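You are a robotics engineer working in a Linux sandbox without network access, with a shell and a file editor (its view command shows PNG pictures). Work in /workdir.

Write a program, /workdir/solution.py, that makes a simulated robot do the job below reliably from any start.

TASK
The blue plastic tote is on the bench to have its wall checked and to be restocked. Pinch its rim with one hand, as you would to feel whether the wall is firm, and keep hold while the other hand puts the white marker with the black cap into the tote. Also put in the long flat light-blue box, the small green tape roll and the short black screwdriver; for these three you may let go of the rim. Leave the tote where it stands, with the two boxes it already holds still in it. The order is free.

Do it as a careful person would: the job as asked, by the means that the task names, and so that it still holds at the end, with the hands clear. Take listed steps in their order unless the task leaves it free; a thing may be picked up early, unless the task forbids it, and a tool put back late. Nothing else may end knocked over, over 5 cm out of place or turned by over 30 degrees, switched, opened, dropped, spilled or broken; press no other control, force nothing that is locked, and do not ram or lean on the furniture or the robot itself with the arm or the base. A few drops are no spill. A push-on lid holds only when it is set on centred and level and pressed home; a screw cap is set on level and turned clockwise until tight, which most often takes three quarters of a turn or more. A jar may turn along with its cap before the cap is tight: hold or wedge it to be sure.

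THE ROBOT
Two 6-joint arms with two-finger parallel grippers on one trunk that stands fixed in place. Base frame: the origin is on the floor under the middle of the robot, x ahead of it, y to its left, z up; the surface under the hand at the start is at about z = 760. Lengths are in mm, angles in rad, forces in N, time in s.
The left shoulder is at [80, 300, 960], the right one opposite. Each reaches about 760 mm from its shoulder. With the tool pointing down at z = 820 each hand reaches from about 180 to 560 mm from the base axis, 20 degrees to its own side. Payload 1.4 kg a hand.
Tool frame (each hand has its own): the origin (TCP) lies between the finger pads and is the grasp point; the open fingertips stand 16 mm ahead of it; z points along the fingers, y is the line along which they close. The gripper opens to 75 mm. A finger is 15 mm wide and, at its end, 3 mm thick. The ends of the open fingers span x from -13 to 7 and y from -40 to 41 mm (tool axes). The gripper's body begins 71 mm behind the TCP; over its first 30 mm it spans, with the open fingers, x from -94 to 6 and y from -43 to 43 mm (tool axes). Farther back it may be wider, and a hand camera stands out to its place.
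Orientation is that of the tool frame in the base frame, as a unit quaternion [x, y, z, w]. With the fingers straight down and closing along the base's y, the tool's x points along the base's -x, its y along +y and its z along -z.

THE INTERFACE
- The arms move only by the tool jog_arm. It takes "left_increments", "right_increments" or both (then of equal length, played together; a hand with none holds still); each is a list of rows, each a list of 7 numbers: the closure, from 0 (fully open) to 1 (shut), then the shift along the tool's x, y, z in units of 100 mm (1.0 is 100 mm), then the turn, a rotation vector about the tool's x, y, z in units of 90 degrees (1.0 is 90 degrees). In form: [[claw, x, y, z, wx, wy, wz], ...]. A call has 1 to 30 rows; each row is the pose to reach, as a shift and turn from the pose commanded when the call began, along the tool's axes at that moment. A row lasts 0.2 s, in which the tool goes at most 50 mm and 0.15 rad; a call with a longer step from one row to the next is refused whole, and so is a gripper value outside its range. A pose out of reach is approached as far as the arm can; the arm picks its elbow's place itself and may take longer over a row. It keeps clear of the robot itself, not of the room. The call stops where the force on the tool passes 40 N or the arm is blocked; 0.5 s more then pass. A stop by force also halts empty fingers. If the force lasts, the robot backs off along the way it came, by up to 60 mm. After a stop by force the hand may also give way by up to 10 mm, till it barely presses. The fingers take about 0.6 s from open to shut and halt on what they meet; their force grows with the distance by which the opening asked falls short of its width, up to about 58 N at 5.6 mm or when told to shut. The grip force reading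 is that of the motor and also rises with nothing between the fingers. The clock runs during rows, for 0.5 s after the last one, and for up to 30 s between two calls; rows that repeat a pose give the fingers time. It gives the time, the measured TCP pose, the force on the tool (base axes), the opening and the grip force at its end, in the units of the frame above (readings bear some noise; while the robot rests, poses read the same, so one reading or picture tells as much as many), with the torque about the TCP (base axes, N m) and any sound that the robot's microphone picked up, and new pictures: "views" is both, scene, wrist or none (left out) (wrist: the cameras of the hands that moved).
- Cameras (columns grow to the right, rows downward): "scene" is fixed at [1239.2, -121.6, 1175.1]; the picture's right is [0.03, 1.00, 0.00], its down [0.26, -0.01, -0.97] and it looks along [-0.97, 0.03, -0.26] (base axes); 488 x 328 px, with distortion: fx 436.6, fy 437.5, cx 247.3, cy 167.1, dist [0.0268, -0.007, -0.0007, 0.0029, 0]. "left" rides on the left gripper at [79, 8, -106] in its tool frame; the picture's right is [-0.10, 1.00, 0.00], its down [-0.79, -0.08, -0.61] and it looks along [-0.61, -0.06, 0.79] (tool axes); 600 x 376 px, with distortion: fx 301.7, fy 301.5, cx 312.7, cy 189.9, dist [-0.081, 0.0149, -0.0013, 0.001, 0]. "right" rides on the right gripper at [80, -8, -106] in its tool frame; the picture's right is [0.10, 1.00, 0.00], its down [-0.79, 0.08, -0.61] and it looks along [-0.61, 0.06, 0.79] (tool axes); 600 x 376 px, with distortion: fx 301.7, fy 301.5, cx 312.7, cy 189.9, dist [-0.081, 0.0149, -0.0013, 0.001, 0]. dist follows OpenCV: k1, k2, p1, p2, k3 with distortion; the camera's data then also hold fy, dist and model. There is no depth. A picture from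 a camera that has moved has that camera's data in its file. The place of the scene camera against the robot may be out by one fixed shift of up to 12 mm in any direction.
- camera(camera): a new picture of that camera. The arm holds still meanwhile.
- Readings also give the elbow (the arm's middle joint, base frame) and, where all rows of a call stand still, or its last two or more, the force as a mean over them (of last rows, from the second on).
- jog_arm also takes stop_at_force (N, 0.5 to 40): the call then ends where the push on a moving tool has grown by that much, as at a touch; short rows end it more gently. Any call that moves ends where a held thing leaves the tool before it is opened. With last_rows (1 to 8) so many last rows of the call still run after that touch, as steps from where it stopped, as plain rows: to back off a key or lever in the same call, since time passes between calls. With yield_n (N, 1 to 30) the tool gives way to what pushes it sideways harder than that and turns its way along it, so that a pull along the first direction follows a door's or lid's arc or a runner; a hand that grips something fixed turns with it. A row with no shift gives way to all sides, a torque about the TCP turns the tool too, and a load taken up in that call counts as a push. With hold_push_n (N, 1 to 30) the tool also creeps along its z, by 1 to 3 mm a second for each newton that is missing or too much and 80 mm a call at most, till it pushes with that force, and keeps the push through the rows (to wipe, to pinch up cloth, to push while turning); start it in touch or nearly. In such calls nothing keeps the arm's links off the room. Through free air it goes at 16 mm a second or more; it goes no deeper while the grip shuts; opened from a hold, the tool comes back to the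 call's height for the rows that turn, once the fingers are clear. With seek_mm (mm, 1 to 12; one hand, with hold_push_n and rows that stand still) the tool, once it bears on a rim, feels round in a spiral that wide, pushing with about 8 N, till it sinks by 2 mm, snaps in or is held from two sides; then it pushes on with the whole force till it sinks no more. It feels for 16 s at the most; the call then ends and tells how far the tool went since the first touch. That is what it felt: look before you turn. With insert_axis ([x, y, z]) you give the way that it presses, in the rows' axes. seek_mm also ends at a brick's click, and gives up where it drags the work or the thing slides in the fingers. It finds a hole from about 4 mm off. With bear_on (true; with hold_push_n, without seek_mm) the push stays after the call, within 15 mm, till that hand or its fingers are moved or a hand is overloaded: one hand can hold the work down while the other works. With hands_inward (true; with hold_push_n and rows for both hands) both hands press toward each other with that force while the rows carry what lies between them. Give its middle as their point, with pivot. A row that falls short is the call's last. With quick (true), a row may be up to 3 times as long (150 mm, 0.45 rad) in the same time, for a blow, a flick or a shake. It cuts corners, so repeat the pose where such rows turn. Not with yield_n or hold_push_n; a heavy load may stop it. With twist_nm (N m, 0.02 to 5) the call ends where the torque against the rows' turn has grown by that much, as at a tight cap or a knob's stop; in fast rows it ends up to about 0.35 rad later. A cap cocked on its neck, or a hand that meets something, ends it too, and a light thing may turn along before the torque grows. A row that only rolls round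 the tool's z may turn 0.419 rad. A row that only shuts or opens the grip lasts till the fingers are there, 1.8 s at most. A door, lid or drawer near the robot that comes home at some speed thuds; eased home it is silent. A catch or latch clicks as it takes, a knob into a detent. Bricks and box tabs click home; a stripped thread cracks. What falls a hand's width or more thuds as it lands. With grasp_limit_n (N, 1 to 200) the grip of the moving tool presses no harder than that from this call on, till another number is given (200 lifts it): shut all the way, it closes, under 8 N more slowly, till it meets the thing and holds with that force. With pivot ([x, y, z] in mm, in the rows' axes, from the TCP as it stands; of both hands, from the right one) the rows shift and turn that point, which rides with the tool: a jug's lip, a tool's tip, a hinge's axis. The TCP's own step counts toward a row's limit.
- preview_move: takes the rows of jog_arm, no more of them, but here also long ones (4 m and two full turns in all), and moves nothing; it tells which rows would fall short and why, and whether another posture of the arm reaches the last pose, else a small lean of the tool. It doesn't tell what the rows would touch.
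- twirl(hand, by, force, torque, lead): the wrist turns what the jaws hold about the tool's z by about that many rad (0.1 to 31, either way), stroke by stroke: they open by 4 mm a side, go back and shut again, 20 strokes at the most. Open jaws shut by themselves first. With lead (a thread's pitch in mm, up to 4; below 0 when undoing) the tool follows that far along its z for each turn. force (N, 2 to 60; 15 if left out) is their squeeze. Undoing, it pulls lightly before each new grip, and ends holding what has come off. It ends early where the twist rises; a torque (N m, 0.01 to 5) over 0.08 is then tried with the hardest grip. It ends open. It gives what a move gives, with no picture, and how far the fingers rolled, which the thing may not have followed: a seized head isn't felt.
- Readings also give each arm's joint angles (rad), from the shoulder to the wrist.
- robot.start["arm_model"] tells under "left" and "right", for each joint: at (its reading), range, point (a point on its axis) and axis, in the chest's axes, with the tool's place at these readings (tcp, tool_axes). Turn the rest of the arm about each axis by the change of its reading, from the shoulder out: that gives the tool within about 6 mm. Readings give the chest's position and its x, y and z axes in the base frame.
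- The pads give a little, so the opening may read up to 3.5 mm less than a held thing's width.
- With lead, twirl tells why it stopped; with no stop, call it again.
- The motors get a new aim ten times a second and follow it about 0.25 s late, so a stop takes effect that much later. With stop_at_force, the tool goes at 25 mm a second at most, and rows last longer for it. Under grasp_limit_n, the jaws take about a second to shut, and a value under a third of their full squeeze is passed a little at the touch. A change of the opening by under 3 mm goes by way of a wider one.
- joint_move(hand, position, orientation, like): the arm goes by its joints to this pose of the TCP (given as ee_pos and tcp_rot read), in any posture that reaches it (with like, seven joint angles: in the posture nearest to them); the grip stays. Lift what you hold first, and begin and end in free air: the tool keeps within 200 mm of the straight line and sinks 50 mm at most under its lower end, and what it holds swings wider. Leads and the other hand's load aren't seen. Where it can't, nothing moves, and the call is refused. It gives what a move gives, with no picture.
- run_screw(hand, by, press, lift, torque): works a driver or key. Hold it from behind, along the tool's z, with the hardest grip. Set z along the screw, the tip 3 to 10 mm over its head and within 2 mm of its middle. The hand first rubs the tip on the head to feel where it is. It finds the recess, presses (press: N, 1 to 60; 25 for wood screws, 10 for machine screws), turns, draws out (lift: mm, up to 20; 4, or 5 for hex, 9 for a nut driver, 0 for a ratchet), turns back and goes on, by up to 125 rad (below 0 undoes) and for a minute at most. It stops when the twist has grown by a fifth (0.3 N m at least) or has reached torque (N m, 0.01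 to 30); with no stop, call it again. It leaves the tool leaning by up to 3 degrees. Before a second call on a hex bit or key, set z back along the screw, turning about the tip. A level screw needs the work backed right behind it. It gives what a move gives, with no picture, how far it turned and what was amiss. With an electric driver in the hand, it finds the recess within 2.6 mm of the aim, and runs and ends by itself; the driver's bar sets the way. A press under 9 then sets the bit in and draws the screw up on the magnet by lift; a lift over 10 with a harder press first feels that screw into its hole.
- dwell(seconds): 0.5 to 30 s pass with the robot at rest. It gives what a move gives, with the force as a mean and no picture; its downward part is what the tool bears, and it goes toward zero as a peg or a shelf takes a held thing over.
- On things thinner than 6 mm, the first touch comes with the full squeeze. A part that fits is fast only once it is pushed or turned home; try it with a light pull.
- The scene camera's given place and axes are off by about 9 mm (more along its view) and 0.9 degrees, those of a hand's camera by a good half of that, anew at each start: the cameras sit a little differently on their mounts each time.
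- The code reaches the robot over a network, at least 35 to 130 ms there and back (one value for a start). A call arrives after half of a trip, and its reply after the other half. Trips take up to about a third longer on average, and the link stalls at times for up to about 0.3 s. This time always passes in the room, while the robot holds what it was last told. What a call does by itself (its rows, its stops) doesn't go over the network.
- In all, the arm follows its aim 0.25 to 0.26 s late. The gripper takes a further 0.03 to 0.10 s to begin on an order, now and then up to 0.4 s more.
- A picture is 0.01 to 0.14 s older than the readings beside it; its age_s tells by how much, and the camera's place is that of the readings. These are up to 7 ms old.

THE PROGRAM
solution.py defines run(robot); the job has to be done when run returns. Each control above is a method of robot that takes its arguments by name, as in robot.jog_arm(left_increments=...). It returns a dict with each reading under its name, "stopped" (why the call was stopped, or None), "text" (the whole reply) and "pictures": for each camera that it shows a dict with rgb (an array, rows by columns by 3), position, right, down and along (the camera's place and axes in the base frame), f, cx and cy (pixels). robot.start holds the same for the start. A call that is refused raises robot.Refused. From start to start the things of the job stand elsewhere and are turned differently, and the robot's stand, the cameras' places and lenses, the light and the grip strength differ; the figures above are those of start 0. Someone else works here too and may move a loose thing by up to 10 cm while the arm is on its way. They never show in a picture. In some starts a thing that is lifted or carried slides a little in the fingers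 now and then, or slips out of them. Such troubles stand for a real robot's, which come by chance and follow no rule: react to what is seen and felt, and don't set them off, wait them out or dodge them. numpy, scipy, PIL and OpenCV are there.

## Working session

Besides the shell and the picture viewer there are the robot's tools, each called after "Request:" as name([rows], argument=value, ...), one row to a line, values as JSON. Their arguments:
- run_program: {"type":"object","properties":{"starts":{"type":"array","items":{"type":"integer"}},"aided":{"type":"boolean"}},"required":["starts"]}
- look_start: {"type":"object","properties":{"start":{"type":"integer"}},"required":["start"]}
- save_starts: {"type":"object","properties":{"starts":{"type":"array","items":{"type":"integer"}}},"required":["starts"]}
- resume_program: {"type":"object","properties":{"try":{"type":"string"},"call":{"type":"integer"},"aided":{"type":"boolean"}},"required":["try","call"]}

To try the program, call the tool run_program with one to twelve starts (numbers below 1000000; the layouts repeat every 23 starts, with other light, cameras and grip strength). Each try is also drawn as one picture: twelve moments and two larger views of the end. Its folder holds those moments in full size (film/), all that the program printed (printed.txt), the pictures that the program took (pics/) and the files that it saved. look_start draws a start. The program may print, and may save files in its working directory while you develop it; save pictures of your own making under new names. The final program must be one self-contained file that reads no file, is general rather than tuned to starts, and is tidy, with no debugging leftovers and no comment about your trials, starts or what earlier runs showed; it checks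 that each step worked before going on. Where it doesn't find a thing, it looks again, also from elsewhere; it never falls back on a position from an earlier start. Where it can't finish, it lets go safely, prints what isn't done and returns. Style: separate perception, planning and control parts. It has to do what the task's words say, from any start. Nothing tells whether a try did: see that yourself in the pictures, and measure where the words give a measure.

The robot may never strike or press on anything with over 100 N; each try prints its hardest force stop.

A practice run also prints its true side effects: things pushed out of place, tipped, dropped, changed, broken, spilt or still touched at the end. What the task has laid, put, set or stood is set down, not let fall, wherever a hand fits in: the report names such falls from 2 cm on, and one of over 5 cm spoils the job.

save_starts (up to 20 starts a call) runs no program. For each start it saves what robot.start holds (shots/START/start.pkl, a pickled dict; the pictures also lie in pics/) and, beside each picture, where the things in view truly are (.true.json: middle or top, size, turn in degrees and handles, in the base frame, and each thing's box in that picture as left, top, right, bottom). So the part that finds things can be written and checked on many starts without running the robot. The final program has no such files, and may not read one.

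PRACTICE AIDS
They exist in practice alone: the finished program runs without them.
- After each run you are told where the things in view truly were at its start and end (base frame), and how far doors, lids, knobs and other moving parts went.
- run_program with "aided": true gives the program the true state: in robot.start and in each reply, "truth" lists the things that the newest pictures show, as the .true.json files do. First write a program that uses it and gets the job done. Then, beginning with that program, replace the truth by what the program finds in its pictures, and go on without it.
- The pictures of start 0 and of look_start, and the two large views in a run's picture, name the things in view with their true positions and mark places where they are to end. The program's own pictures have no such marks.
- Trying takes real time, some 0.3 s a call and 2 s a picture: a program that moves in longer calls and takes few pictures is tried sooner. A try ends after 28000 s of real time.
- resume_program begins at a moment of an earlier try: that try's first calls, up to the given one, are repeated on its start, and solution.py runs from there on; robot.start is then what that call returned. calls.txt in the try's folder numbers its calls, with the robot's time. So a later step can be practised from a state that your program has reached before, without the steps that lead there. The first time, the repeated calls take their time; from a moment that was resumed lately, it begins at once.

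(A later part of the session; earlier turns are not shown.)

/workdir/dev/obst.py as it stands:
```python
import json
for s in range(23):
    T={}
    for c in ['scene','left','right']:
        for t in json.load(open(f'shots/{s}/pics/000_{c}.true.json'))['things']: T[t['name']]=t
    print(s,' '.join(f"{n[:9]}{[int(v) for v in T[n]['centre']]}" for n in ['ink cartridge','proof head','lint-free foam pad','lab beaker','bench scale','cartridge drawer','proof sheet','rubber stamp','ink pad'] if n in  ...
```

```bash
mkdir -p /workdir/src; cd /workdir; cat > src/a_base.py <<'EOF'
"""Restock the blue tote.

One hand pinches the tote's rim while the other lays the marker inside; then the long box,
the tape roll and the screwdriver are laid beside it, on the two boxes that the tote holds.

Parts: geometry, models, perception, planning, control. Lengths are in mm and angles in rad.
A pose is a 4 x 4 matrix; most helpers also take stacks of poses.
"""
from dataclasses import dataclass
from itertools import product
from typing import Callable, NamedTuple

import cv2
import numpy as np
from scipy.spatial.distance import cdist
from scipy.spatial.transform import Rotation

# ======================================================================================
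# Geometry
# ======================================================================================

X, Y, Z = np.eye(3)
DEG = np.pi / 180
DOWN = np.diag([-1.0, 1.0, -1.0, 1.0])


def shift(offset):
    offset = np.asarray(offset, float)
    pose = np.tile(np.eye(4), offset.shape[:-1] + (1, 1))
    pose[..., :3, 3] = offset
    return pose


def spin(rotvec):
    rotvec = np.array(rotvec, float)
    pose = shift(0 * rotvec)
    matrix = Rotation.from_rotvec(rotvec.reshape(-1, 3)).as_matrix()
    pose[..., :3, :3] = matrix.reshape(rotvec.shape[:-1] + (3, 3))
    return pose


def turn(axis, angle):
    return spin(np.multiply.outer(angle, axis))


def twist(six):
    """The pose with this shift and rotation vector."""
    return shift(six[..., :3]) @ spin(six[..., 3:])


def untwist(pose):
    rotvec = Rotation.from_matrix(pose[..., :3, :3].reshape(-1, 3, 3)).as_rotvec()
    return np.concatenate([place_of(pose), rotvec.reshape(pose.shape[:-2] + (3,))], -1)


def inverse(pose):
    return np.linalg.inv(pose)


def place_of(pose):
    return pose[..., :3, 3]


def apply(pose, points):
    return points @ np.swapaxes(pose[..., :3, :3], -1, -2) + pose[..., None, :3, 3]


def lying(x, y, z, yaw):
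    """The pose of something level."""
    return shift(np.stack(np.broadcast_arrays(x, y, z), -1)) @ turn(Z, yaw)


def yaw_of(pose):
    return np.arctan2(pose[..., 1, 0], pose[..., 0, 0])


def raised(pose, height):
    return shift(np.multiply.outer(height, Z)) @ pose


def at_height(pose, z):
    return raised(pose, z - pose[..., 2, 3])


def apart(a, b):
    """Distance and angle between two poses."""
    six = untwist(inverse(a) @ b)
    return norm(six[..., :3]), norm(six[..., 3:])


def norm(vector):
    return np.linalg.norm(vector, axis=-1)


def unit(vector):
    return vector / (norm(vector)[..., None] + 1e-12)


def dot(a, b):
    return np.sum(a * b, -1)


def ramp(value, low, high):
    return np.clip((value - low) / (high - low), 0, 1)


def grid(*axes):
    """Every combination of the given values, one a row."""
    return np.array(list(product(*axes)), float)


def circle(radius, heights, count=48):
    return np.array([(radius * np.cos(a), radius * np.sin(a), z)
                     for z in heights for a in np.arange(count) * 2 * np.pi / count])


def lathe(profile, axis_height, slope=0.0):
    """Points on a turned shape along x; the profile lists (x, radius)."""
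    return np.array([(x, y, axis_height + slope * x + z)
                     for x, radius in profile for y, z, _ in circle(radius, [0], 24)])


def tagged(points, value):
    """The points with one more column: a radius, or an expected colour value."""
    return np.c_[points, np.full(len(points), float(value))]


def moved(pose, spheres):
    centres = apply(pose, spheres[..., :3])
    return np.concatenate([centres, np.broadcast_to(spheres[..., 3:], centres[..., :1].shape)], -1)


# ======================================================================================
# Models: the robot
# ======================================================================================

SIDES = {"left": 1, "right": -1}
OTHER = {"left": "right", "right": "left"}
FULL_GAP = 75.0
FINGERTIP = 16.0
CAMERA_MOUNTS = {
    "left": shift([79.4, 7.7, -105.5]) @ spin(np.array([-28.44, -31.37, 91.78]) * DEG),
    "right": shift([79.6, -7.9, -105.3]) @ spin(np.array([-30.57, -27.72, 81.09]) * DEG),
}
# Cross-sections of a finger from its tip back: z, x of its back edge, thickness.
FINGER_SECTIONS = [(16, -4, 2.5), (-11.5, -32, 7.9), (-42, -74, 20.8), (-49, -94, 24.5),
                   (-66, -94, 25)]
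FINGER_FRONT = 7.0


def finger_piece(index, gap, sign):
    """Corners of the piece of one finger between two of its cross-sections."""
    return np.vstack([grid([back, FINGER_FRONT], [gap / 2, gap / 2 + thickness], [z])
                      for z, back, thickness in FINGER_SECTIONS[index:index + 2]]) * [1, sign, 1]


def fingertips(gap):
    return np.vstack([finger_piece(0, gap, sign)[:4] for sign in (-1, 1)])


def finger_spheres(gap):
    rows = [(14, 2, (5, -2)), (2, 3, (4, -5, -14)), (-11, 4.5, (3, -12, -28)),
            (-26, 7.5, (0, -21, -42)), (-42, 11, (-3, -35, -66)), (-57, 13, (-5, -44, -83))]
    return np.vstack([tagged(grid(xs, [gap / 2 + r, -gap / 2 - r], [z]), r) for z, r, xs in rows])


PALM_SPHERES = np.vstack([tagged(grid([-8, -44, -80], [-36, 0, 36], [-73]), 17),
                          [(-44, 0, -110, 32), (-44, 0, -166, 34), (88, 0, -118, 27),
                           (40, 0, -115, 20)]])


class Posture:
    """Where the joints of an arm lie, elbow up, when its tool has the given pose(s)."""

    UPPER_ARM, FOREARM, WRIST_LINK = 264.0, 252.0, 74.0
    WRIST_IN_TOOL = np.array([[-44.0, 0.0, -166.3]])

    def __init__(self, side, tool):
        self.tool = tool
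        self.base = np.array([60.0, 300.0 * SIDES[side], 960.0])
        self.wrist = apply(tool, self.WRIST_IN_TOOL)[..., 0, :]
        self.outward = unit((self.wrist - self.base) * [1, 1, 0])
        self.across = np.cross(Z, self.outward)
        self.along = tool[..., :3, 2]
        hanging = unit(self.along - dot(self.along, self.across)[..., None] * self.across)
        self.nose = np.cross(hanging, self.across)
        self.shoulder = self.base + 20 * self.outward
        self.knuckle = self.wrist - self.WRIST_LINK * hanging
        span = norm(self.knuckle - self.shoulder)
        cosine = (self.UPPER_ARM ** 2 + span ** 2 - self.FOREARM ** 2) / (2 * self.UPPER_ARM * span)
        rise = self._rise(self.knuckle - self.shoulder) + np.arccos(np.clip(cosine, -1, 1))
        self.elbow = self.shoulder + self.UPPER_ARM * (np.cos(rise)[..., None] * self.outward
                                                       + np.sin(rise)[..., None] * Z)
        bend = self._rise(self.knuckle - self.elbow) - self._rise(hanging) - 13.75 * DEG
        back = -tool[..., :3, 0]
        self.swivel = np.arctan2(dot(np.cross(back, self.nose), self.along), dot(back, self.nose))
        self.heading = np.arctan2(self.outward[..., 1], self.outward[..., 0]) + self.swivel
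        # What is left before a joint's limit, in mm or the like.
        self.reach_slack = np.minimum(self.UPPER_ARM + self.FOREARM - span,
                                      2 * (88 - np.abs(bend) / DEG))
        self.slack = np.minimum(self.reach_slack, 2 * (118 - np.abs(self.swivel) / DEG))

    def _rise(self, vector):
        return np.arctan2(vector[..., 2], dot(vector, self.outward))

    def nudged(self, angles):
        """The tool's pose after small turns of the six joints."""
        joints = [(Z, self.base), (self.across, self.shoulder), (self.across, self.elbow),
                  (self.across, self.knuckle), (self.nose, self.wrist), (self.along, self.wrist)]
        tcp = place_of(self.tool)
        turns = [angles[..., i, None] * axis for i, (axis, _) in enumerate(joints)]
        step = sum(np.cross(w, tcp - point) for w, (_, point) in zip(turns, joints))
        return shift(tcp + step) @ spin(sum(turns)) @ shift(-tcp) @ self.tool

    def spheres(self, gap):
        """Spheres round the hand and the forearm."""
        links = [self.wrist + 60 * self.nose]
        links += [self.knuckle + (self.elbow - self.knuckle) * t for t in np.linspace(0, 1, 5)]
        links = np.stack(links, -2)
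        links = np.concatenate([links, np.full(links[..., :1].shape, 40.0)], -1)
        hand = moved(self.tool, np.vstack([finger_spheres(gap), PALM_SPHERES]))
        return np.concatenate([hand, links], -2)


EOF
python - <<'EOF'
import pickle,numpy as np
exec(open('/workdir/src/a_base.py').read())
np.set_printoptions(suppress=True,precision=2,linewidth=200)
log=pickle.load(open('/workdir/runs/003_start0/log.pkl','rb'))
for _,_,_,r in log[:30:2]:
    for h in SIDES:
        T=shift(r[h+'_ee_pos'])@spin(Rotation.from_quat(r[h+'_tcp_rot']).as_rotvec())
        P=Posture(h,T)
        print(h,P.elbow-r[h+'_elbow'],round(P.swivel,2),r[h+'_joint angles'][6],round(P.heading,2),round(yaw_of(T@DOWN),2),round(P.slack,1))
EOF
python dev/obst.py | head -40
```

```text
left [ 1.21  0.32 -0.95] -0.0 -0.005 0.0 0.0 55.7
right [ 0.54  1.15 -1.56] 0.01 -0.005 0.0 0.0 55.7
left [ 0.97 -0.29  0.87] 0.18 0.178 0.0 0.0 34.2
right [ 1.14  0.86 -0.04] -0.17 0.175 0.0 0.0 33.6
left [ 1.69  0.01 -1.33] -0.33 -0.326 -0.53 -0.53 32.8
right [-1.13  2.65 -0.61] 0.32 -0.318 0.52 0.53 33.2
left [ 0.39  1.83 -0.74] 0.67 0.668 0.52 0.53 30.2
right [ 1.15 -2.46  0.64] -0.67 0.667 -0.52 -0.53 29.4
left [-0.6   0.44  0.85] -0.23 -0.234 -0.51 -0.52 29.1
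right [-0.19  0.26  1.26] 0.24 -0.239 0.51 0.53 28.8
left [ 2.02  0.56 -0.88] -0.38 -0.38 -0.78 -0.78 0.9
right [1.03 0.81 0.6 ] 0.38 -0.377 0.78 0.78 -0.8
left [ 0.7   0.56 -0.63] -1.11 -1.11 -1.57 -1.57 6.1
right [ 3.   -1.52  0.6 ] 1.11 -1.114 1.58 1.58 5.8
left [-0.14 -0.38 -1.69] -1.3 -1.3 -1.56 -1.57 20.3
right [-0.06 -2.23 -0.69] 1.3 -1.3 1.57 1.57 20.4
left [ 0.7  -0.42 -0.63] -0.09 -0.087 -0.35 -0.35 2.6
right [-1.77 -0.28 -0.49] 0.09 -0.094 0.35 0.35 2.9
left [ 1.59  1.65 -2.16] 0.71 0.709 0.53 0.53 7.8
right [2.09 0.59 1.28] -0.71 0.707 -0.53 -0.53 7.7
left [-3.15 -1.4  -1.96] 1.36 1.361 1.22 1.22 17.8
right [ 3.55  0.53 -0.99] -1.37 1.368 -1.23 -1.23 16.2
left [-1.2   1.91  2.84] -0.0 0.002 -0.0 -0.0 81.4
right [0.71 0.92 1.38] -0.0 0.0 -0.0 -0.0 81.6
left [0.39 0.98 2.16] -0.0 -0.002 -0.0 -0.0 52.3
right [-3.09  0.44  0.11] 0.0 -0.003 0.01 0.01 52.7
left [ 0.94  2.3  -0.09] -1.12 -1.124 -1.23 -1.23 59.6
right [-1.04 -1.41 -2.31] 1.12 -1.124 1.22 1.22 60.1
left [-3.36 -3.42  0.89] 1.12 1.117 1.22 1.22 60.6
right [-0.19 -0.5   0.87] -1.12 1.121 -1.22 -1.22 60.9
0 ink cartr[727, 210, 835] proof hea[792, 210, 865] lint-free[635, -375, 776] lab beake[770, -380, 807] bench sca[720, -520, 769] cartridge[480, -140, 609]
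1 ink cartr[727, 260, 835] proof hea[792, 260, 865] lint-free[635, -325, 776] lab beake[770, -330, 807] bench sca[720, -470, 769] cartridge[480, -90, 609] rubber st[630, -615, 799]
2 proof hea[792, 260, 865] lint-free[635, -325, 776] lab beake[770, -330, 807] bench sca[720, -470, 769] proof she[740, 80, 782] rubber st[630, -615, 799]
3 ink cartr[677, 260, 835] proof hea[742, 260, 865] lint-free[585, -325, 776] lab beake[720, -330, 807] bench sca[670, -470, 769] proof she[690, 80, 782] rubber st[580, -615, 799]
4 ink cartr[727, 260, 835] proof hea[792, 260, 865] lint-free[635, -325, 776] lab beake[770, -330, 807] bench sca[720, -470, 769] cartridge[480, -90, 609]
5 ink cartr[727, 260, 835] proof hea[792, 260, 865] lint-free[635, -325, 776] lab beake[770, -330, 807] bench sca[720, -470, 769] cartridge[480, -90, 609]
6 ink cartr[777, 260, 835] lint-free[685, -325, 776] bench sca[770, -470, 769] cartridge[530, -90, 609]
7 ink cartr[777, 310, 835] lint-free[685, -275, 776] bench sca[770, -420, 769] cartridge[530, -40, 609] rubber st[680, -565, 799]
8 ink cartr[727, 260, 835] proof hea[792, 260, 865] lint-free[635, -325, 776] lab beake[770, -330, 807] bench sca[720, -470, 769] cartridge[480, -90, 609] rubber st[630, -615, 799]
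9 ink cartr[727, 260, 835] proof hea[792, 260, 865] lint-free[635, -325, 776] lab beake[770, -330, 807] bench sca[720, -470, 769] cartridge[480, -90, 609]
10 ink cartr[777, 260, 835] lint-free[685, -325, 776] bench sca[770, -470, 769] cartridge[530, -90, 609]
11 ink cartr[777, 260, 835] lint-free[685, -325, 776] lab beake[820, -330, 807] bench sca[770, -470, 769] cartridge[530, -90, 609]
12 ink cartr[777, 210, 835] lint-free[685, -375, 776] lab beake[820, -380, 807] bench sca[770, -520, 769] cartridge[530, -140, 609]
13 ink cartr[727, 210, 835] proof hea[792, 210, 865] lint-free[635, -375, 776] bench sca[720, -520, 769] proof she[740, 30, 782] ink pad[685, -770, 768]
14 ink cartr[727, 310, 835] proof hea[792, 310, 865] lint-free[635, -275, 776] lab beake[770, -280, 807] bench sca[720, -420, 769] cartridge[480, -40, 609] rubber st[630, -565, 799]
15 ink cartr[677, 210, 835] proof hea[742, 210, 865] lint-free[585, -375, 776] lab beake[720, -380, 807] bench sca[670, -520, 769] proof she[755, 440, 760]
16 proof hea[792, 260, 865] lint-free[635, -325, 776] lab beake[770, -330, 807] bench sca[720, -470, 769] cartridge[480, -90, 609]
17 ink cartr[777, 310, 835] lint-free[685, -275, 776] bench sca[770, -420, 769] cartridge[530, -40, 609] rubber st[680, -565, 799]
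18 ink cartr[727, 260, 835] proof hea[792, 260, 865] lint-free[635, -325, 776] lab beake[770, -330, 807] bench sca[720, -470, 769] cartridge[480, -90, 609]
19 ink cartr[727, 210, 835] proof hea[792, 210, 865] lint-free[635, -375, 776] lab beake[770, -380, 807] bench sca[720, -520, 769] cartridge[480, -140, 609]
20 ink cartr[677, 260, 835] proof hea[742, 260, 865] lint-free[585, -325, 776] lab beake[720, -330, 807] bench sca[670, -470, 769] rubber st[580, -615, 799]
21 ink cartr[727, 310, 835] lint-free[635, -275, 776] lab beake[770, -280, 807] bench sca[720, -420, 769] cartridge[480, -40, 609] rubber st[630, -565, 799]
22 ink cartr[727, 310, 835] proof hea[792, 310, 865] lint-free[635, -275, 776] lab beake[770, -280, 807] bench sca[720, -420, 769] cartridge[480, -40, 609] rubber st[630, -565, 799]
```

```bash
cd /workdir; ls src; cat > src/b_things.py <<'EOF'
# ======================================================================================
# Models: the things
# Each has its origin on the surface that it lies on and its x along its length.
# ======================================================================================

TABLE_Z = 760.0
RIM_OUTER, RIM_INNER = np.array([104.0, 142.0]), np.array([92.0, 130.0])
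RIM_HEIGHT = 88.0
STOCK_HEIGHT = 66.0     # the tops of the two boxes in the tote; their joint runs along its y


# Colour cues, from colours in which the bench is (1, 1, 1).
def blueness(c):
    return ramp((c[..., 2] - np.maximum(c[..., 0], c[..., 1])) / (c[..., 2] + 0.05), 0.25, 0.6)


def greenness(c):
    return ramp((c[..., 1] - np.maximum(c[..., 0], c[..., 2])) / (c[..., 1] + 0.05), 0.05, 0.3)


def not_green(c):
    return -greenness(c)


def brightness(c):
    return 2 * c.mean(-1)


def darkness(c):
    return -2 * c.max(-1)


def sky_blueness(c):
    return 2 * (c[..., 2] + np.minimum(c[..., 2], c[..., 1]) - c[..., 0])


class Part(NamedTuple):
    """A convex piece whose outline shows in a picture: the cue is higher inside it."""
    points: np.ndarray
    cue: Callable
    hidden_by: tuple = ()


@dataclass(frozen=True, eq=False)
class Thing:
    name: str
    parts: list
    cue: Callable
    probes: np.ndarray          # points on and round it, each with the cue expected there
    search_yaws: np.ndarray
    spheres: np.ndarray = None
    width: float = 0.0          # between the fingers
    opening: float = FULL_GAP   # of the fingers before they close on it
    grip_height: float = 0.0
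    grip_places: tuple = (0,)
    round: bool = False


def _frame(half_x, half_y, z, step):
    xs = np.linspace(-half_x, half_x, int(2 * half_x / step) + 2)
    ys = np.linspace(-half_y, half_y, int(2 * half_y / step) + 2)
    return np.vstack([grid(xs, [-half_y, half_y], [z]), grid([-half_x, half_x], ys[1:-1], [z])])


TOTE = Thing(
    "blue tote",
    parts=[Part(grid([-104, 104], [-142, 142], [84, 88]), blueness, (1,)),
           Part(grid([-95, 95], [-133, 133], [0, 84]), blueness, (0,))],
    cue=blueness,
    probes=np.vstack([tagged(_frame(97, 135, 88, 45), 1), tagged(_frame(113, 151, 88, 70), 0.2),
                      tagged(_frame(60, 75, 66, 70), 0)]),
    search_yaws=np.arange(0, 180, 4) * DEG)

MARKER = Thing(
    "marker",
    parts=[Part(lathe([(20, 9), (67.5, 8.5)], 9), darkness, (2,)),
           Part(lathe([(-67.5, 8), (-61, 8)], 9), darkness, (2,)),
           Part(lathe([(-61, 8.5), (20, 8.5)], 9), brightness, (0, 1))],
    cue=brightness,
    probes=np.vstack([tagged(grid([27, 35, 43, 51, 59], [0], [9]), 0.5),
                      tagged(grid([-65], [-2, 2], [9]), 1.0),
                      tagged(grid([-50, -38, -12, 0, 12], [0], [9]), 2.5),
                      tagged(grid([-45, 0, 30, 55], [-20, 20], [9]), 1.9),
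                      tagged(grid([-80, 80], [0], [9]), 1.9)]),
    search_yaws=np.arange(0, 360, 6) * DEG,
    spheres=tagged(grid(np.linspace(-59, 59, 7), [0], [9]), 9),
    width=17, opening=42, grip_height=9, grip_places=(0, -20, 10))

BOX = Thing(
    "light-blue box",
    parts=[Part(grid([-102.5, 102.5], [-23, 23], [20]), sky_blueness),
           Part(grid([-102.5, 102.5], [-23, 23], [0, 20]), sky_blueness, (0,))],
    cue=sky_blueness,
    probes=np.vstack([tagged(grid([-92, -62, -32], [-14, 14], [20]), 3.0),
                      tagged(grid([0, 32, 62, 92], [-14, 14], [20]), 3.6),
                      tagged(_frame(114, 34, 20, 36), 2.0)]),
    search_yaws=np.arange(0, 360, 6) * DEG,
    spheres=tagged(grid(np.linspace(-92, 92, 8), [-12, 12], [10]), 12),
    width=46, grip_height=10, grip_places=(0, -25, 25))

TAPE = Thing(
    "tape roll",
    parts=[Part(circle(31, [0, 19]), greenness), Part(circle(20, [19]), not_green)],
    cue=greenness,
    probes=np.vstack([tagged(circle(26, [19], 12), 1), tagged(circle(10, [19], 4), 0),
                      tagged(circle(43, [10], 12), 0)]),
    search_yaws=np.zeros(1),
    spheres=tagged(circle(21, [10], 10), 10.5),
    width=62, grip_height=10, round=True)

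SCREWDRIVER = Thing(
    "screwdriver",
    parts=[Part(lathe([(-48, 10), (-45, 15), (-40, 17.2), (-25, 16.8), (3, 13.5)], 13.5, -0.07),
                darkness, (1,)),
           Part(lathe([(3, 2.8), (46.5, 2.8)], 13.5, -0.07), darkness, (0,))],
    cue=darkness,
    probes=np.vstack([tagged(grid([-39, -28, -17, -6], [-8, 8], [15]), -0.5),
                      tagged(grid([14, 24, 34, 42], [0], [11]), -1.2),
                      tagged(grid([-38, -10], [-27, 27], [15]), -1.9),
                      tagged(grid([16, 36], [-12, 12], [11]), -1.9),
                      tagged(grid([-59, 56], [-6, 6], [13]), -1.9)]),
    search_yaws=np.arange(0, 360, 10) * DEG,
    spheres=np.vstack([tagged(grid([-32, -12], [0], [16]), 18),
                       tagged(grid([15, 30, 44], [0], [11]), 4)]),
    width=34, opening=62, grip_height=15.5, grip_places=(-27,))

GOODS = (MARKER, BOX, TAPE, SCREWDRIVER)


EOF
cat > src/c_see.py <<'EOF'
# ======================================================================================
# Perception
# ======================================================================================

def sample(image, pixels):
    pixels = np.clip(pixels, -1e4, 1e4).astype(np.float32)
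    return cv2.remap(image, pixels[..., 0], pixels[..., 1], cv2.INTER_LINEAR)


class View:
    """A wrist picture, scaled so that the bench is white, with a mask of its usable pixels."""

    def __init__(self, picture, bench_colour):
        self.picture = picture
        self.focus = picture["f"]
        self.image = picture["rgb"].astype(np.float32) / np.float32(bench_colour)
        self.usable = np.zeros(self.image.shape[:2], np.float32)
        self.usable[2:-2, 2:-2] = 1

    def project(self, points):
        """Pixels of points given in the camera's frame."""
        p = self.picture
        depth = np.maximum(points[..., 2], 1)
        x, y = points[..., 0] / depth, points[..., 1] / depth
        r = x * x + y * y
        k1, k2, p1, p2, k3 = p["dist"]
        gain = 1 + r * (k1 + r * (k2 + r * k3))
        return np.stack([p["f"] * (x * gain + 2 * p1 * x * y + p2 * (r + 2 * x * x)) + p["cx"],
                         p["fy"] * (y * gain + p1 * (r + 2 * y * y) + 2 * p2 * x * y) + p["cy"]], -1)

    def sees(self, pixels):
        return sample(self.usable, pixels) > 0.99

    def outline(self, pose, points, step=4):
        """Points along the outline of a convex piece, their pixels and outward normals."""
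        seen = apply(pose, points)
        flat = seen[:, :2] / np.maximum(seen[:, 2:], 10) * self.focus
        ring = cv2.convexHull(flat.astype(np.float32), returnPoints=False)[:, 0]
        ring = np.r_[ring, ring[0]]
        length = np.r_[0, np.cumsum(np.clip(norm(np.diff(flat[ring], axis=0)), 1e-6, 900))]
        stations = np.arange(step / 2, max(length[-1], step), step)
        k = np.minimum(np.searchsorted(length, stations), len(ring) - 1) - 1
        edge = points[ring[k + 1]] - points[ring[k]]
        on_model = points[ring[k]] + edge * ((stations - length[k]) / np.diff(length)[k])[:, None]
        pixels = self.project(apply(pose, on_model))
        tangent = unit(self.project(apply(pose, on_model + 0.1 * unit(edge))) - pixels)
        return on_model, pixels, np.c_[tangent[:, 1], -tangent[:, 0]]

    def silhouette(self, pose, points, margin):
        mask = np.zeros(self.usable.shape, np.uint8)
        polygon = np.clip(self.outline(pose, points, 12)[1], -3000, 3000).round().astype(np.int32)
        cv2.fillPoly(mask, [polygon], 1)
        cv2.polylines(mask, [polygon], True, 1, 2 * margin + 1)
        return mask > 0

    def hide_gripper(self, tool, gap):
        """Mask the camera's own hand; `tool` is its pose in the camera's frame."""
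        pieces = [finger_piece(i, gap, sign) for i in range(4) for sign in (-1, 1)]
        for points in pieces + [grid([-94, 7], [-52, 52], [-57, -82])]:
            self.usable[self.silhouette(tool, points, 4)] = 0

    def hide_spheres(self, spheres):
        for sphere in spheres[spheres[:, 2] > 1.5 * spheres[:, 3] + 0.3 * norm(spheres[:, :2])]:
            size = 1.2 * self.focus * sphere[3] * norm(sphere[:3]) / sphere[2] ** 2
            cv2.circle(self.usable, self.project(sphere[:3]).round().astype(int).tolist(),
                       int(size) + 3, 0, -1)

    def edges(self, pixels, normals, cue, reach):
        """Along each normal, the best edge across which the cue falls: offset and strength."""
        offsets = np.arange(-reach - 3, reach + 3.01, 0.5)
        line = pixels[:, None] + normals[:, None] * offsets[:, None]
        aside = normals[:, None, ::-1] * [-1, 1]
        colours = sum(sample(self.image, line + k * aside) for k in (-1, 0, 1)) / 3
        usable, value, offsets = self.sees(line), cue(colours), offsets[6:-6]
        slope = norm(colours[:, 8:-4] - colours[:, 4:-8])
        fall = np.clip(value[:, :-12] - value[:, 12:], 0, 1) * (usable[:, :-12] & usable[:, 12:])
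        peak = np.zeros(slope.shape, bool)
        peak[:, 1:-1] = (slope[:, 1:-1] >= slope[:, 2:]) & (slope[:, 1:-1] > slope[:, :-2])
        score = np.sqrt(slope) * fall * peak * np.exp(-0.5 * (offsets / reach) ** 2)
        rows, best = np.arange(len(score)), np.clip(score.argmax(1), 1, len(offsets) - 2)
        before, at, after = (slope[rows, best + k] for k in (-1, 0, 1))
        fraction = np.clip(0.5 * (before - after) / np.minimum(before - 2 * at + after, -1e-6), -1, 1)
        return offsets[best] + 0.5 * fraction, ramp(score[rows, best], 0.02, 0.2)

    def trace(self, pose, parts, reach):
        """Match the outlines of a model to edges in the picture.

        Gives model points, edge pixels, normals, strengths, and the share of the outline in view.
        """
        rows, total = [np.zeros((0, 8))], 0
        for part in parts:
            on_model, pixels, normals = self.outline(pose, part.points)
            keep = apply(pose, on_model)[:, 2] > 20
            for other in part.hidden_by:
                keep &= ~_covered(apply(pose, on_model), apply(pose, parts[other].points),
                                  1.5 / self.focus)
            total += keep.sum()
            keep &= self.sees(np.stack([pixels - 3 * normals, pixels + 3 * normals])).all(0)
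            if keep.any():
                on_model, pixels, normals = on_model[keep], pixels[keep], normals[keep]
                offset, strength = self.edges(pixels, normals, part.cue, reach)
                rows.append(np.c_[on_model, pixels + normals * offset[:, None], normals, strength])
        rows = np.vstack(rows)
        return rows[:, :3], rows[:, 3:5], rows[:, 5:7], rows[:, 7], len(rows) / max(total, 1)


def _covered(points, cover, margin):
    """Which points fall within the outline of the convex `cover`, as the camera sees them."""
    points, cover = (p[:, :2] / np.maximum(p[:, 2:], 10) for p in (points, cover))
    ring = cover[cv2.convexHull(cover.astype(np.float32), returnPoints=False)[:, 0]]
    outward = unit((np.roll(ring, -1, 0) - ring)[:, ::-1] * [1, -1])
    return (points @ outward.T - dot(ring, outward) < margin).all(1)


class Fit(NamedTuple):
    pose: np.ndarray        # of the model, in the camera's frame
    offset: np.ndarray      # twist from that pose to where the edges alone would put it
    spread: np.ndarray      # covariance of that twist
    support: float          # share of the visible outline that lies on an edge
    in_view: float          # share of the outline that is visible
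    strain: float           # distance from the guess, in units of the leeway


def fit_outline(view, parts, guess, leeway, reach):
    """Move a model from the guessed pose, within the leeway, onto its edges in the picture."""
    leeway = np.asarray(leeway, float)
    steps = twist(np.vstack([np.zeros(6), np.diag(leeway * 1e-3)]))
    pose = guess
    for span in np.geomspace(max(reach, 3), 3, 5):
        on_model, found, normals, strength, in_view = view.trace(pose, parts, span)
        if len(found) < 8:
            return Fit(pose, np.zeros(6), np.eye(6), 0.0, 0.0, 0.0)
        for scale in np.maximum(span / np.array([2, 3, 4]), 0.9):
            misses = dot(view.project(apply(pose @ steps, on_model)) - found, normals)
            miss, slopes = misses[0], (misses[1:] - misses[0]) * 1e3
            weighted = slopes * strength / (1 + (miss / scale) ** 2) ** 2 / 4
            curvature, pull = weighted @ slopes.T, weighted @ miss
            strain = untwist(inverse(guess) @ pose) / leeway
            step = -np.linalg.solve(curvature + np.eye(6), pull + strain)
            pose = pose @ twist(step * leeway)
    spread = np.linalg.inv(curvature + np.eye(6) / 100)
    return Fit(pose, (-spread @ pull - step) * leeway, spread * np.outer(leeway, leeway),
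               float(np.mean((np.abs(miss) < 1.5) & (strength > 0.2))), in_view, float(norm(strain)))


def search(view, camera, thing, level, area, step=4.0):
    """Likely poses of a thing lying at the given height within (x0, x1, y0, y1), best first.

    For each place and yaw, the cue at the thing's probes is correlated with what is expected.
    """
    pad = int(norm(thing.probes[:, :2]).max() / step) + 2
    xs, ys = (np.arange(low - pad * step, high + pad * step, step)
              for low, high in (area[:2], area[2:]))
    rows, cols = len(xs) - 2 * pad, len(ys) - 2 * pad
    cue, layers = thing.cue(view.image), {}
    for z in set(thing.probes[:, 2]):
        points = apply(inverse(camera), np.stack(np.broadcast_arrays(xs[:, None], ys, level + z), -1))
        pixels = view.project(points)
        seen = (view.sees(pixels) & (points[..., 2] > 20)).astype(np.float32)
        value = sample(cue, pixels) * seen
        layers[z] = np.stack([seen, value, value * value])
    floor = np.float32(0.1 * thing.probes[:, 3].var())
    scores = []
    for yaw in thing.search_yaws:
        cells = np.round(apply(turn(Z, yaw), thing.probes[:, :3])[:, :2] / step).astype(int) + pad
        sums = {value: np.zeros((3, rows, cols), np.float32) for value in thing.probes[:, 3].tolist()}
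        for (i, j), (z, value) in zip(cells, thing.probes[:, 2:].tolist()):
            sums[value] += layers[z][:, i:i + rows, j:j + cols]
        count, total, square = sum(sums.values())
        count = np.maximum(count, 1)
        mean, expected = total / count, sum(v * s[0] for v, s in sums.items()) / count
        joint = sum(v * s[1] for v, s in sums.items()) / count - mean * expected
        expected_spread = sum(v * v * s[0] for v, s in sums.items()) / count - expected ** 2
        score = joint / np.sqrt((expected_spread + floor) * (square / count - mean ** 2 + floor))
        scores.append(score * ramp(count / len(thing.probes), 0.0, 0.7))
    scores, found = np.array(scores), []
    while len(found) < 3 and scores.max() > 0.45:
        k, i, j = np.unravel_index(scores.argmax(), scores.shape)
        found.append((lying(xs[i + pad], ys[j + pad], level, thing.search_yaws[k]), scores[k, i, j]))
        scores[:, max(i - 6, 0):i + 7, max(j - 6, 0):j + 7] = 0
    return found


EOF
cat > dev/t1.py <<'EOF'
import pickle,json,time,numpy as np
for f in 'a_base b_things c_see'.split(): exec(open(f'/workdir/src/{f}.py').read())
np.set_printoptions(suppress=True,precision=2,linewidth=200)
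NAMES={TOTE:'blue tote',MARKER:'marker pen',BOX:'nozzle strip box',TAPE:'insulating tape',SCREWDRIVER:'stubby screwdriver'}
def bench(im):
    im=im.astype(np.float32); lum=im.mean(2); sat=(im.max(2)-im.min(2))/(im.max(2)+1)
    return np.median(im[(sat<0.3)&(lum>np.percentile(lum,55))&(im.max(2)<250)],0)
log=pickle.load(open('/workdir/runs/003_start0/log.pkl','rb'))
truth={t['name']:t for t in log[0][3]['truth']}
for h in SIDES:
  bc=bench(log[0][3]['pictures'][h]['rgb'])
  for i,(_,_,_,r) in enumerate(log[:22]):
    if h not in r.get('pictures',{}): continue
    T=shift(r[h+'_ee_pos'])@spin(Rotation.from_quat(r[h+'_tcp_rot']).as_rotvec())
    v=View(r['pictures'][h],bc); v.hide_gripper(inverse(CAMERA_MOUNTS[h]),75); cam=T@CAMERA_MOUNTS[h]
    for th,n in NAMES.items():
        t0=time.time()
        c=search(v,cam,th,760,(280,700,-650,650)); t1=time.time()
        out=''
        for P,sc in c:
            f=fit_outline(v,th.parts,inverse(cam)@P,[15,15,10,.05,.05,.15],10)
            out+=f" | {'*' if norm(P[:2,3]-truth[n]['centre'][:2])<45 else ' '} ncc {sc:.2f} sup {f.support:.2f} vis {f.in_view:.2f} st {f.strain:.1f}"
        if out: print(h,i,th.name[:8].ljust(8),f'{t1-t0:.2f}',out)
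EOF
python dev/t1.py
```

```text
a_base.py
left 0 marker   0.16  |   ncc 0.80 sup 0.19 vis 0.84 st 0.5 |   ncc 0.78 sup 0.20 vis 0.90 st 0.3 |   ncc 0.77 sup 0.31 vis 0.55 st 0.2
left 0 light-bl 0.19  | * ncc 0.75 sup 0.52 vis 0.62 st 1.9 |   ncc 0.67 sup 0.30 vis 0.58 st 2.8 |   ncc 0.67 sup 0.32 vis 0.65 st 1.9
left 0 tape rol 0.01  | * ncc 0.91 sup 1.00 vis 1.00 st 0.6
left 0 screwdri 0.12  |   ncc 0.81 sup 0.47 vis 0.61 st 0.5 |   ncc 0.74 sup 0.47 vis 1.00 st 1.0 |   ncc 0.71 sup 0.16 vis 1.00 st 0.6
left 2 blue tot 0.21  | * ncc 0.61 sup 0.92 vis 0.53 st 3.5 | * ncc 0.51 sup 0.41 vis 0.44 st 1.6 |   ncc 0.50 sup 0.33 vis 0.49 st 0.9
left 2 marker   0.16  |   ncc 0.83 sup 0.08 vis 0.85 st 0.5 |   ncc 0.80 sup 0.59 vis 0.71 st 0.3 |   ncc 0.78 sup 0.30 vis 0.72 st 0.3
left 2 light-bl 0.18  | * ncc 0.89 sup 0.69 vis 0.87 st 1.8 |   ncc 0.81 sup 0.41 vis 0.98 st 1.6 |   ncc 0.79 sup 0.47 vis 0.92 st 1.6
left 2 tape rol 0.01  | * ncc 0.91 sup 1.00 vis 1.00 st 0.8
left 2 screwdri 0.11  |   ncc 0.73 sup 0.39 vis 0.50 st 1.1 |   ncc 0.71 sup 0.57 vis 0.58 st 0.6 |   ncc 0.70 sup 0.37 vis 0.68 st 0.8
left 4 blue tot 0.20  | * ncc 0.61 sup 0.78 vis 0.66 st 3.0
left 4 marker   0.16  |   ncc 0.82 sup 0.00 vis 0.00 st 0.0 |   ncc 0.77 sup 0.07 vis 0.78 st 0.3 |   ncc 0.76 sup 0.46 vis 0.56 st 0.3
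left 4 light-bl 0.18  | * ncc 0.88 sup 0.81 vis 1.00 st 2.1 | * ncc 0.74 sup 0.47 vis 1.00 st 1.7 |   ncc 0.74 sup 0.48 vis 1.00 st 1.7
left 4 tape rol 0.01  | * ncc 0.91 sup 1.00 vis 1.00 st 0.9 |   ncc 0.45 sup 0.13 vis 0.57 st 0.2
left 4 screwdri 0.12  |   ncc 0.76 sup 0.50 vis 0.64 st 0.6 |   ncc 0.72 sup 0.17 vis 0.69 st 0.3 |   ncc 0.71 sup 0.20 vis 0.67 st 0.6
left 6 marker   0.16  |   ncc 0.80 sup 0.20 vis 0.81 st 0.5 |   ncc 0.77 sup 0.17 vis 0.78 st 0.5 |   ncc 0.76 sup 0.35 vis 0.88 st 0.3
left 6 light-bl 0.18  | * ncc 0.88 sup 0.76 vis 1.00 st 2.2 | * ncc 0.75 sup 0.50 vis 1.00 st 1.7 |   ncc 0.75 sup 0.51 vis 1.00 st 1.7
left 6 tape rol 0.01  | * ncc 0.91 sup 1.00 vis 1.00 st 0.9
left 6 screwdri 0.11  |   ncc 0.78 sup 0.43 vis 1.00 st 0.9 |   ncc 0.75 sup 0.40 vis 1.00 st 0.5 |   ncc 0.72 sup 0.50 vis 0.51 st 0.8
left 8 blue tot 0.21  | * ncc 0.68 sup 0.76 vis 0.90 st 2.3 |   ncc 0.64 sup 0.75 vis 0.65 st 2.0 |   ncc 0.53 sup 0.37 vis 0.53 st 0.6
left 8 marker   0.16  |   ncc 0.82 sup 0.64 vis 0.78 st 0.3 |   ncc 0.81 sup 0.00 vis 0.00 st 0.0 |   ncc 0.76 sup 0.47 vis 0.71 st 0.7
left 8 light-bl 0.19  | * ncc 0.87 sup 0.95 vis 0.74 st 2.0 | * ncc 0.82 sup 0.72 vis 0.84 st 1.9 | * ncc 0.79 sup 0.94 vis 0.62 st 1.9
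left 8 screwdri 0.11  | * ncc 0.81 sup 0.55 vis 1.00 st 0.8 | * ncc 0.80 sup 0.65 vis 1.00 st 0.4 |   ncc 0.79 sup 0.59 vis 1.00 st 0.6
left 10 blue tot 0.21  | * ncc 0.59 sup 0.30 vis 0.76 st 0.7 | * ncc 0.56 sup 0.84 vis 0.67 st 1.8 |   ncc 0.45 sup 0.24 vis 0.64 st 0.7
left 10 marker   0.16  |   ncc 0.77 sup 0.44 vis 0.73 st 0.5 |   ncc 0.77 sup 0.21 vis 0.98 st 0.4 |   ncc 0.76 sup 0.18 vis 0.88 st 0.3
left 10 light-bl 0.19  | * ncc 0.85 sup 0.77 vis 0.89 st 1.9 |   ncc 0.79 sup 0.87 vis 0.70 st 2.4 | * ncc 0.79 sup 0.81 vis 0.89 st 2.0
left 10 screwdri 0.12  |   ncc 0.71 sup 0.27 vis 0.46 st 0.5 |   ncc 0.70 sup 0.34 vis 1.00 st 0.7 |   ncc 0.69 sup 0.39 vis 1.00 st 0.4
left 12 marker   0.16  |   ncc 0.84 sup 0.61 vis 0.65 st 0.5 |   ncc 0.79 sup 0.53 vis 0.93 st 0.5 |   ncc 0.77 sup 0.38 vis 0.97 st 0.2
left 12 light-bl 0.19  |   ncc 0.84 sup 0.40 vis 0.77 st 2.0 |   ncc 0.80 sup 0.50 vis 0.67 st 2.0 |   ncc 0.80 sup 0.64 vis 0.85 st 2.1
left 12 screwdri 0.12  |   ncc 0.76 sup 0.56 vis 1.00 st 0.9 |   ncc 0.75 sup 0.10 vis 0.73 st 0.5 |   ncc 0.72 sup 0.20 vis 0.74 st 0.3
left 14 blue tot 0.21  | * ncc 0.69 sup 0.87 vis 0.68 st 1.8 | * ncc 0.56 sup 0.82 vis 0.59 st 1.6 |   ncc 0.53 sup 0.25 vis 0.86 st 0.4
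left 14 marker   0.16  |   ncc 0.82 sup 0.55 vis 0.59 st 0.1 |   ncc 0.81 sup 0.00 vis 0.00 st 0.0 |   ncc 0.81 sup 0.50 vis 0.92 st 0.6
left 14 light-bl 0.19  | * ncc 0.77 sup 0.54 vis 0.56 st 2.0 |   ncc 0.74 sup 0.49 vis 0.70 st 1.9 | * ncc 0.73 sup 0.77 vis 0.47 st 2.1
left 14 screwdri 0.12  |   ncc 0.86 sup 0.50 vis 0.83 st 1.1 | * ncc 0.80 sup 0.32 vis 1.00 st 0.9 |   ncc 0.72 sup 0.00 vis 0.00 st 0.0
left 16 blue tot 0.21  | * ncc 0.51 sup 0.88 vis 0.43 st 2.1 |   ncc 0.50 sup 0.64 vis 0.40 st 1.7 |   ncc 0.48 sup 0.38 vis 0.61 st 0.5
left 16 marker   0.16  |   ncc 0.87 sup 0.30 vis 0.64 st 0.4 |   ncc 0.82 sup 0.18 vis 0.65 st 0.7 |   ncc 0.81 sup 0.37 vis 0.70 st 0.7
left 16 light-bl 0.18  | * ncc 0.89 sup 0.96 vis 1.00 st 1.4 |   ncc 0.80 sup 0.60 vis 0.77 st 1.8 | * ncc 0.79 sup 0.85 vis 1.00 st 2.5
left 16 screwdri 0.12  | * ncc 0.87 sup 0.61 vis 0.77 st 0.7 | * ncc 0.84 sup 0.45 vis 1.00 st 1.3 |   ncc 0.78 sup 0.49 vis 1.00 st 0.3
left 18 marker   0.16  |   ncc 0.79 sup 0.31 vis 0.64 st 0.6 |   ncc 0.79 sup 0.17 vis 1.00 st 0.8 |   ncc 0.78 sup 0.25 vis 1.00 st 1.3
left 18 light-bl 0.19  | * ncc 0.89 sup 0.94 vis 1.00 st 1.6 |   ncc 0.76 sup 0.67 vis 0.96 st 2.0 | * ncc 0.76 sup 0.71 vis 1.00 st 2.0
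left 18 tape rol 0.01  | * ncc 0.91 sup 1.00 vis 0.92 st 0.4
left 18 screwdri 0.11  |   ncc 0.70 sup 0.23 vis 0.78 st 0.5 |   ncc 0.70 sup 0.40 vis 0.76 st 1.0 |   ncc 0.70 sup 0.34 vis 0.89 st 1.5
left 20 marker   0.16  |   ncc 0.79 sup 0.25 vis 0.84 st 0.2 |   ncc 0.78 sup 0.17 vis 0.79 st 0.3 |   ncc 0.77 sup 0.34 vis 0.85 st 0.7
left 20 light-bl 0.18  | * ncc 0.90 sup 0.83 vis 0.84 st 2.5 | * ncc 0.79 sup 0.77 vis 0.97 st 2.9 | * ncc 0.76 sup 0.77 vis 0.65 st 2.2
left 20 tape rol 0.01  | * ncc 0.91 sup 1.00 vis 1.00 st 0.5
left 20 screwdri 0.12  |   ncc 0.68 sup 0.20 vis 1.00 st 0.4 |   ncc 0.68 sup 0.24 vis 1.00 st 0.4 |   ncc 0.67 sup 0.12 vis 0.84 st 0.3
right 0 marker   0.16  |   ncc 0.82 sup 0.36 vis 0.76 st 1.6 |   ncc 0.82 sup 0.19 vis 0.64 st 0.6 |   ncc 0.81 sup 0.42 vis 0.81 st 1.0
right 0 light-bl 0.18  |   ncc 0.60 sup 0.28 vis 0.77 st 0.7 |   ncc 0.60 sup 0.49 vis 0.71 st 0.7 |   ncc 0.59 sup 0.30 vis 0.77 st 1.0
right 0 screwdri 0.11  |   ncc 0.83 sup 0.33 vis 0.60 st 1.0 | * ncc 0.74 sup 0.17 vis 0.56 st 0.4 |   ncc 0.74 sup 0.29 vis 0.74 st 0.6
right 2 blue tot 0.21  | * ncc 0.73 sup 0.68 vis 0.82 st 1.7 |   ncc 0.70 sup 0.44 vis 0.47 st 0.7 |   ncc 0.57 sup 0.69 vis 0.43 st 2.5
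right 2 marker   0.16  | * ncc 0.90 sup 0.91 vis 1.00 st 1.2 |   ncc 0.80 sup 0.38 vis 0.86 st 0.4 |   ncc 0.80 sup 0.39 vis 0.84 st 0.2
right 2 light-bl 0.19  | * ncc 0.84 sup 0.74 vis 0.74 st 1.1 |   ncc 0.81 sup 0.53 vis 0.87 st 1.2 | * ncc 0.71 sup 0.69 vis 0.67 st 1.3
right 2 screwdri 0.12  | * ncc 0.82 sup 0.60 vis 1.00 st 0.3 |   ncc 0.80 sup 0.33 vis 0.46 st 0.2 | * ncc 0.80 sup 0.41 vis 0.71 st 0.5
right 4 blue tot 0.21  | * ncc 0.74 sup 0.93 vis 0.79 st 2.2 | * ncc 0.56 sup 0.90 vis 0.79 st 2.7 |   ncc 0.50 sup 0.28 vis 0.80 st 0.9
right 4 marker   0.17  | * ncc 0.90 sup 0.93 vis 0.83 st 0.8 |   ncc 0.82 sup 0.25 vis 0.48 st 1.0 |   ncc 0.81 sup 0.45 vis 0.53 st 0.7
right 4 light-bl 0.19  |   ncc 0.70 sup 0.49 vis 0.71 st 1.2 |   ncc 0.67 sup 0.40 vis 0.85 st 0.4 |   ncc 0.66 sup 0.37 vis 0.92 st 0.4
right 4 tape rol 0.01  | * ncc 0.71 sup 0.81 vis 1.00 st 0.5
right 4 screwdri 0.12  | * ncc 0.84 sup 0.66 vis 0.91 st 0.3 |   ncc 0.80 sup 0.28 vis 1.00 st 0.6 |   ncc 0.78 sup 0.64 vis 0.89 st 1.0
right 6 blue tot 0.22  | * ncc 0.79 sup 0.99 vis 0.41 st 2.1 |   ncc 0.60 sup 0.42 vis 0.36 st 0.8 | * ncc 0.53 sup 0.56 vis 0.47 st 1.1
right 6 marker   0.17  | * ncc 0.89 sup 0.89 vis 1.00 st 1.1 |   ncc 0.82 sup 0.32 vis 0.93 st 0.2 |   ncc 0.82 sup 0.27 vis 0.83 st 0.4
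right 6 light-bl 0.19  |   ncc 0.76 sup 0.62 vis 0.63 st 2.8 |   ncc 0.71 sup 0.65 vis 0.73 st 2.8 |   ncc 0.70 sup 0.47 vis 1.00 st 2.7
right 6 screwdri 0.12  | * ncc 0.83 sup 0.77 vis 0.75 st 0.8 |   ncc 0.80 sup 0.29 vis 1.00 st 0.5 |   ncc 0.77 sup 0.34 vis 1.00 st 0.7
right 8 blue tot 0.23  | * ncc 0.78 sup 0.90 vis 0.61 st 1.3 | * ncc 0.65 sup 0.51 vis 0.55 st 1.4 |   ncc 0.64 sup 0.64 vis 0.65 st 0.8
right 8 marker   0.17  |   ncc 0.81 sup 0.29 vis 0.91 st 0.3 |   ncc 0.80 sup 0.34 vis 0.93 st 0.5 |   ncc 0.78 sup 0.26 vis 0.72 st 0.5
right 8 light-bl 0.19  | * ncc 0.84 sup 0.68 vis 1.00 st 1.0 | * ncc 0.74 sup 0.61 vis 1.00 st 1.7 |   ncc 0.72 sup 0.39 vis 1.00 st 0.8
right 8 tape rol 0.01  | * ncc 0.73 sup 0.88 vis 1.00 st 0.3
right 8 screwdri 0.12  |   ncc 0.75 sup 0.34 vis 1.00 st 0.8 |   ncc 0.74 sup 0.30 vis 1.00 st 0.8 |   ncc 0.67 sup 0.15 vis 0.66 st 0.1
right 10 blue tot 0.21  | * ncc 0.80 sup 1.00 vis 0.71 st 1.0 | * ncc 0.62 sup 0.44 vis 0.64 st 1.0 |   ncc 0.56 sup 0.59 vis 0.48 st 1.0
right 10 marker   0.17  |   ncc 0.79 sup 0.33 vis 1.00 st 0.3 |   ncc 0.79 sup 0.28 vis 0.87 st 0.5 |   ncc 0.79 sup 0.50 vis 0.50 st 0.5
right 10 light-bl 0.19  |   ncc 0.72 sup 0.39 vis 0.74 st 0.9 |   ncc 0.71 sup 0.30 vis 0.94 st 0.8 |   ncc 0.68 sup 0.57 vis 0.96 st 2.3
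right 10 screwdri 0.12  |   ncc 0.74 sup 0.59 vis 0.56 st 0.5 |   ncc 0.74 sup 0.40 vis 0.45 st 0.5 |   ncc 0.72 sup 0.35 vis 0.74 st 0.5
right 12 blue tot 0.22  | * ncc 0.84 sup 0.99 vis 0.64 st 0.9 | * ncc 0.62 sup 0.52 vis 0.67 st 0.9 | * ncc 0.57 sup 0.48 vis 0.62 st 1.0
right 12 marker   0.17  |   ncc 0.81 sup 0.36 vis 0.90 st 1.0 |   ncc 0.80 sup 0.28 vis 0.91 st 0.5 |   ncc 0.76 sup 0.27 vis 0.71 st 0.5
right 12 light-bl 0.20  |   ncc 0.79 sup 0.57 vis 0.94 st 2.5 |   ncc 0.74 sup 0.31 vis 0.69 st 0.7 |   ncc 0.70 sup 0.35 vis 0.72 st 1.0
right 12 screwdri 0.12  |   ncc 0.74 sup 0.39 vis 0.51 st 1.0 |   ncc 0.73 sup 0.29 vis 0.74 st 0.9 |   ncc 0.72 sup 0.33 vis 0.84 st 0.2
right 14 blue tot 0.21  | * ncc 0.86 sup 0.79 vis 0.63 st 1.1 | * ncc 0.66 sup 0.30 vis 0.66 st 0.6 |   ncc 0.63 sup 0.44 vis 0.49 st 0.7
right 14 marker   0.16  |   ncc 0.75 sup 0.18 vis 0.83 st 0.7 |   ncc 0.75 sup 0.26 vis 1.00 st 0.2 |   ncc 0.74 sup 0.32 vis 1.00 st 0.6
right 14 light-bl 0.18  | * ncc 0.83 sup 0.73 vis 0.51 st 0.6 | * ncc 0.77 sup 0.73 vis 0.59 st 1.5 |   ncc 0.77 sup 0.38 vis 0.69 st 0.3
right 14 tape rol 0.01  | * ncc 0.68 sup 0.76 vis 1.00 st 0.5
right 14 screwdri 0.12  |   ncc 0.77 sup 0.30 vis 1.00 st 0.9 |   ncc 0.76 sup 0.59 vis 1.00 st 1.0 |   ncc 0.73 sup 0.31 vis 1.00 st 0.6
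right 16 blue tot 0.21  | * ncc 0.76 sup 0.90 vis 0.51 st 0.7 | * ncc 0.58 sup 0.38 vis 0.41 st 0.7 | * ncc 0.54 sup 0.51 vis 0.63 st 1.1
right 16 marker   0.16  |   ncc 0.83 sup 0.20 vis 1.00 st 0.4 |   ncc 0.80 sup 0.27 vis 0.58 st 0.2 |   ncc 0.79 sup 0.22 vis 0.61 st 0.2
right 16 light-bl 0.19  | * ncc 0.88 sup 0.68 vis 0.81 st 1.1 | * ncc 0.80 sup 0.66 vis 0.85 st 1.6 |   ncc 0.79 sup 0.51 vis 0.72 st 1.0
right 16 screwdri 0.12  | * ncc 0.84 sup 0.15 vis 0.84 st 0.2 |   ncc 0.83 sup 0.29 vis 0.84 st 0.4 | * ncc 0.80 sup 0.29 vis 1.00 st 0.5
right 18 blue tot 0.21  | * ncc 0.66 sup 1.00 vis 0.45 st 1.0 |   ncc 0.57 sup 0.64 vis 0.45 st 0.8 | * ncc 0.52 sup 0.80 vis 0.39 st 1.0
right 18 marker   0.16  | * ncc 0.89 sup 0.93 vis 1.00 st 0.4 |   ncc 0.83 sup 0.17 vis 0.39 st 0.2 |   ncc 0.81 sup 0.24 vis 0.63 st 0.6
right 18 light-bl 0.19  |   ncc 0.79 sup 0.57 vis 0.65 st 3.7 |   ncc 0.72 sup 0.27 vis 0.71 st 0.6 |   ncc 0.66 sup 0.43 vis 0.78 st 3.5
right 18 screwdri 0.12  | * ncc 0.83 sup 0.61 vis 0.70 st 0.5 |   ncc 0.83 sup 0.32 vis 1.00 st 0.5 |   ncc 0.79 sup 0.33 vis 1.00 st 0.3
right 20 blue tot 0.21  | * ncc 0.54 sup 0.85 vis 0.25 st 0.7 | * ncc 0.52 sup 0.99 vis 0.23 st 0.5
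right 20 marker   0.16  | * ncc 0.89 sup 0.93 vis 0.92 st 0.3 |   ncc 0.83 sup 0.21 vis 0.73 st 0.5 |   ncc 0.80 sup 0.27 vis 0.69 st 0.5
right 20 light-bl 0.19  |   ncc 0.66 sup 0.63 vis 0.55 st 4.8 |   ncc 0.64 sup 0.21 vis 0.72 st 0.4 |   ncc 0.64 sup 0.48 vis 0.71 st 1.1
right 20 screwdri 0.12  |   ncc 0.81 sup 0.62 vis 1.00 st 0.9 | * ncc 0.80 sup 0.57 vis 0.91 st 0.3 |   ncc 0.80 sup 0.37 vis 1.00 st 0.9
```

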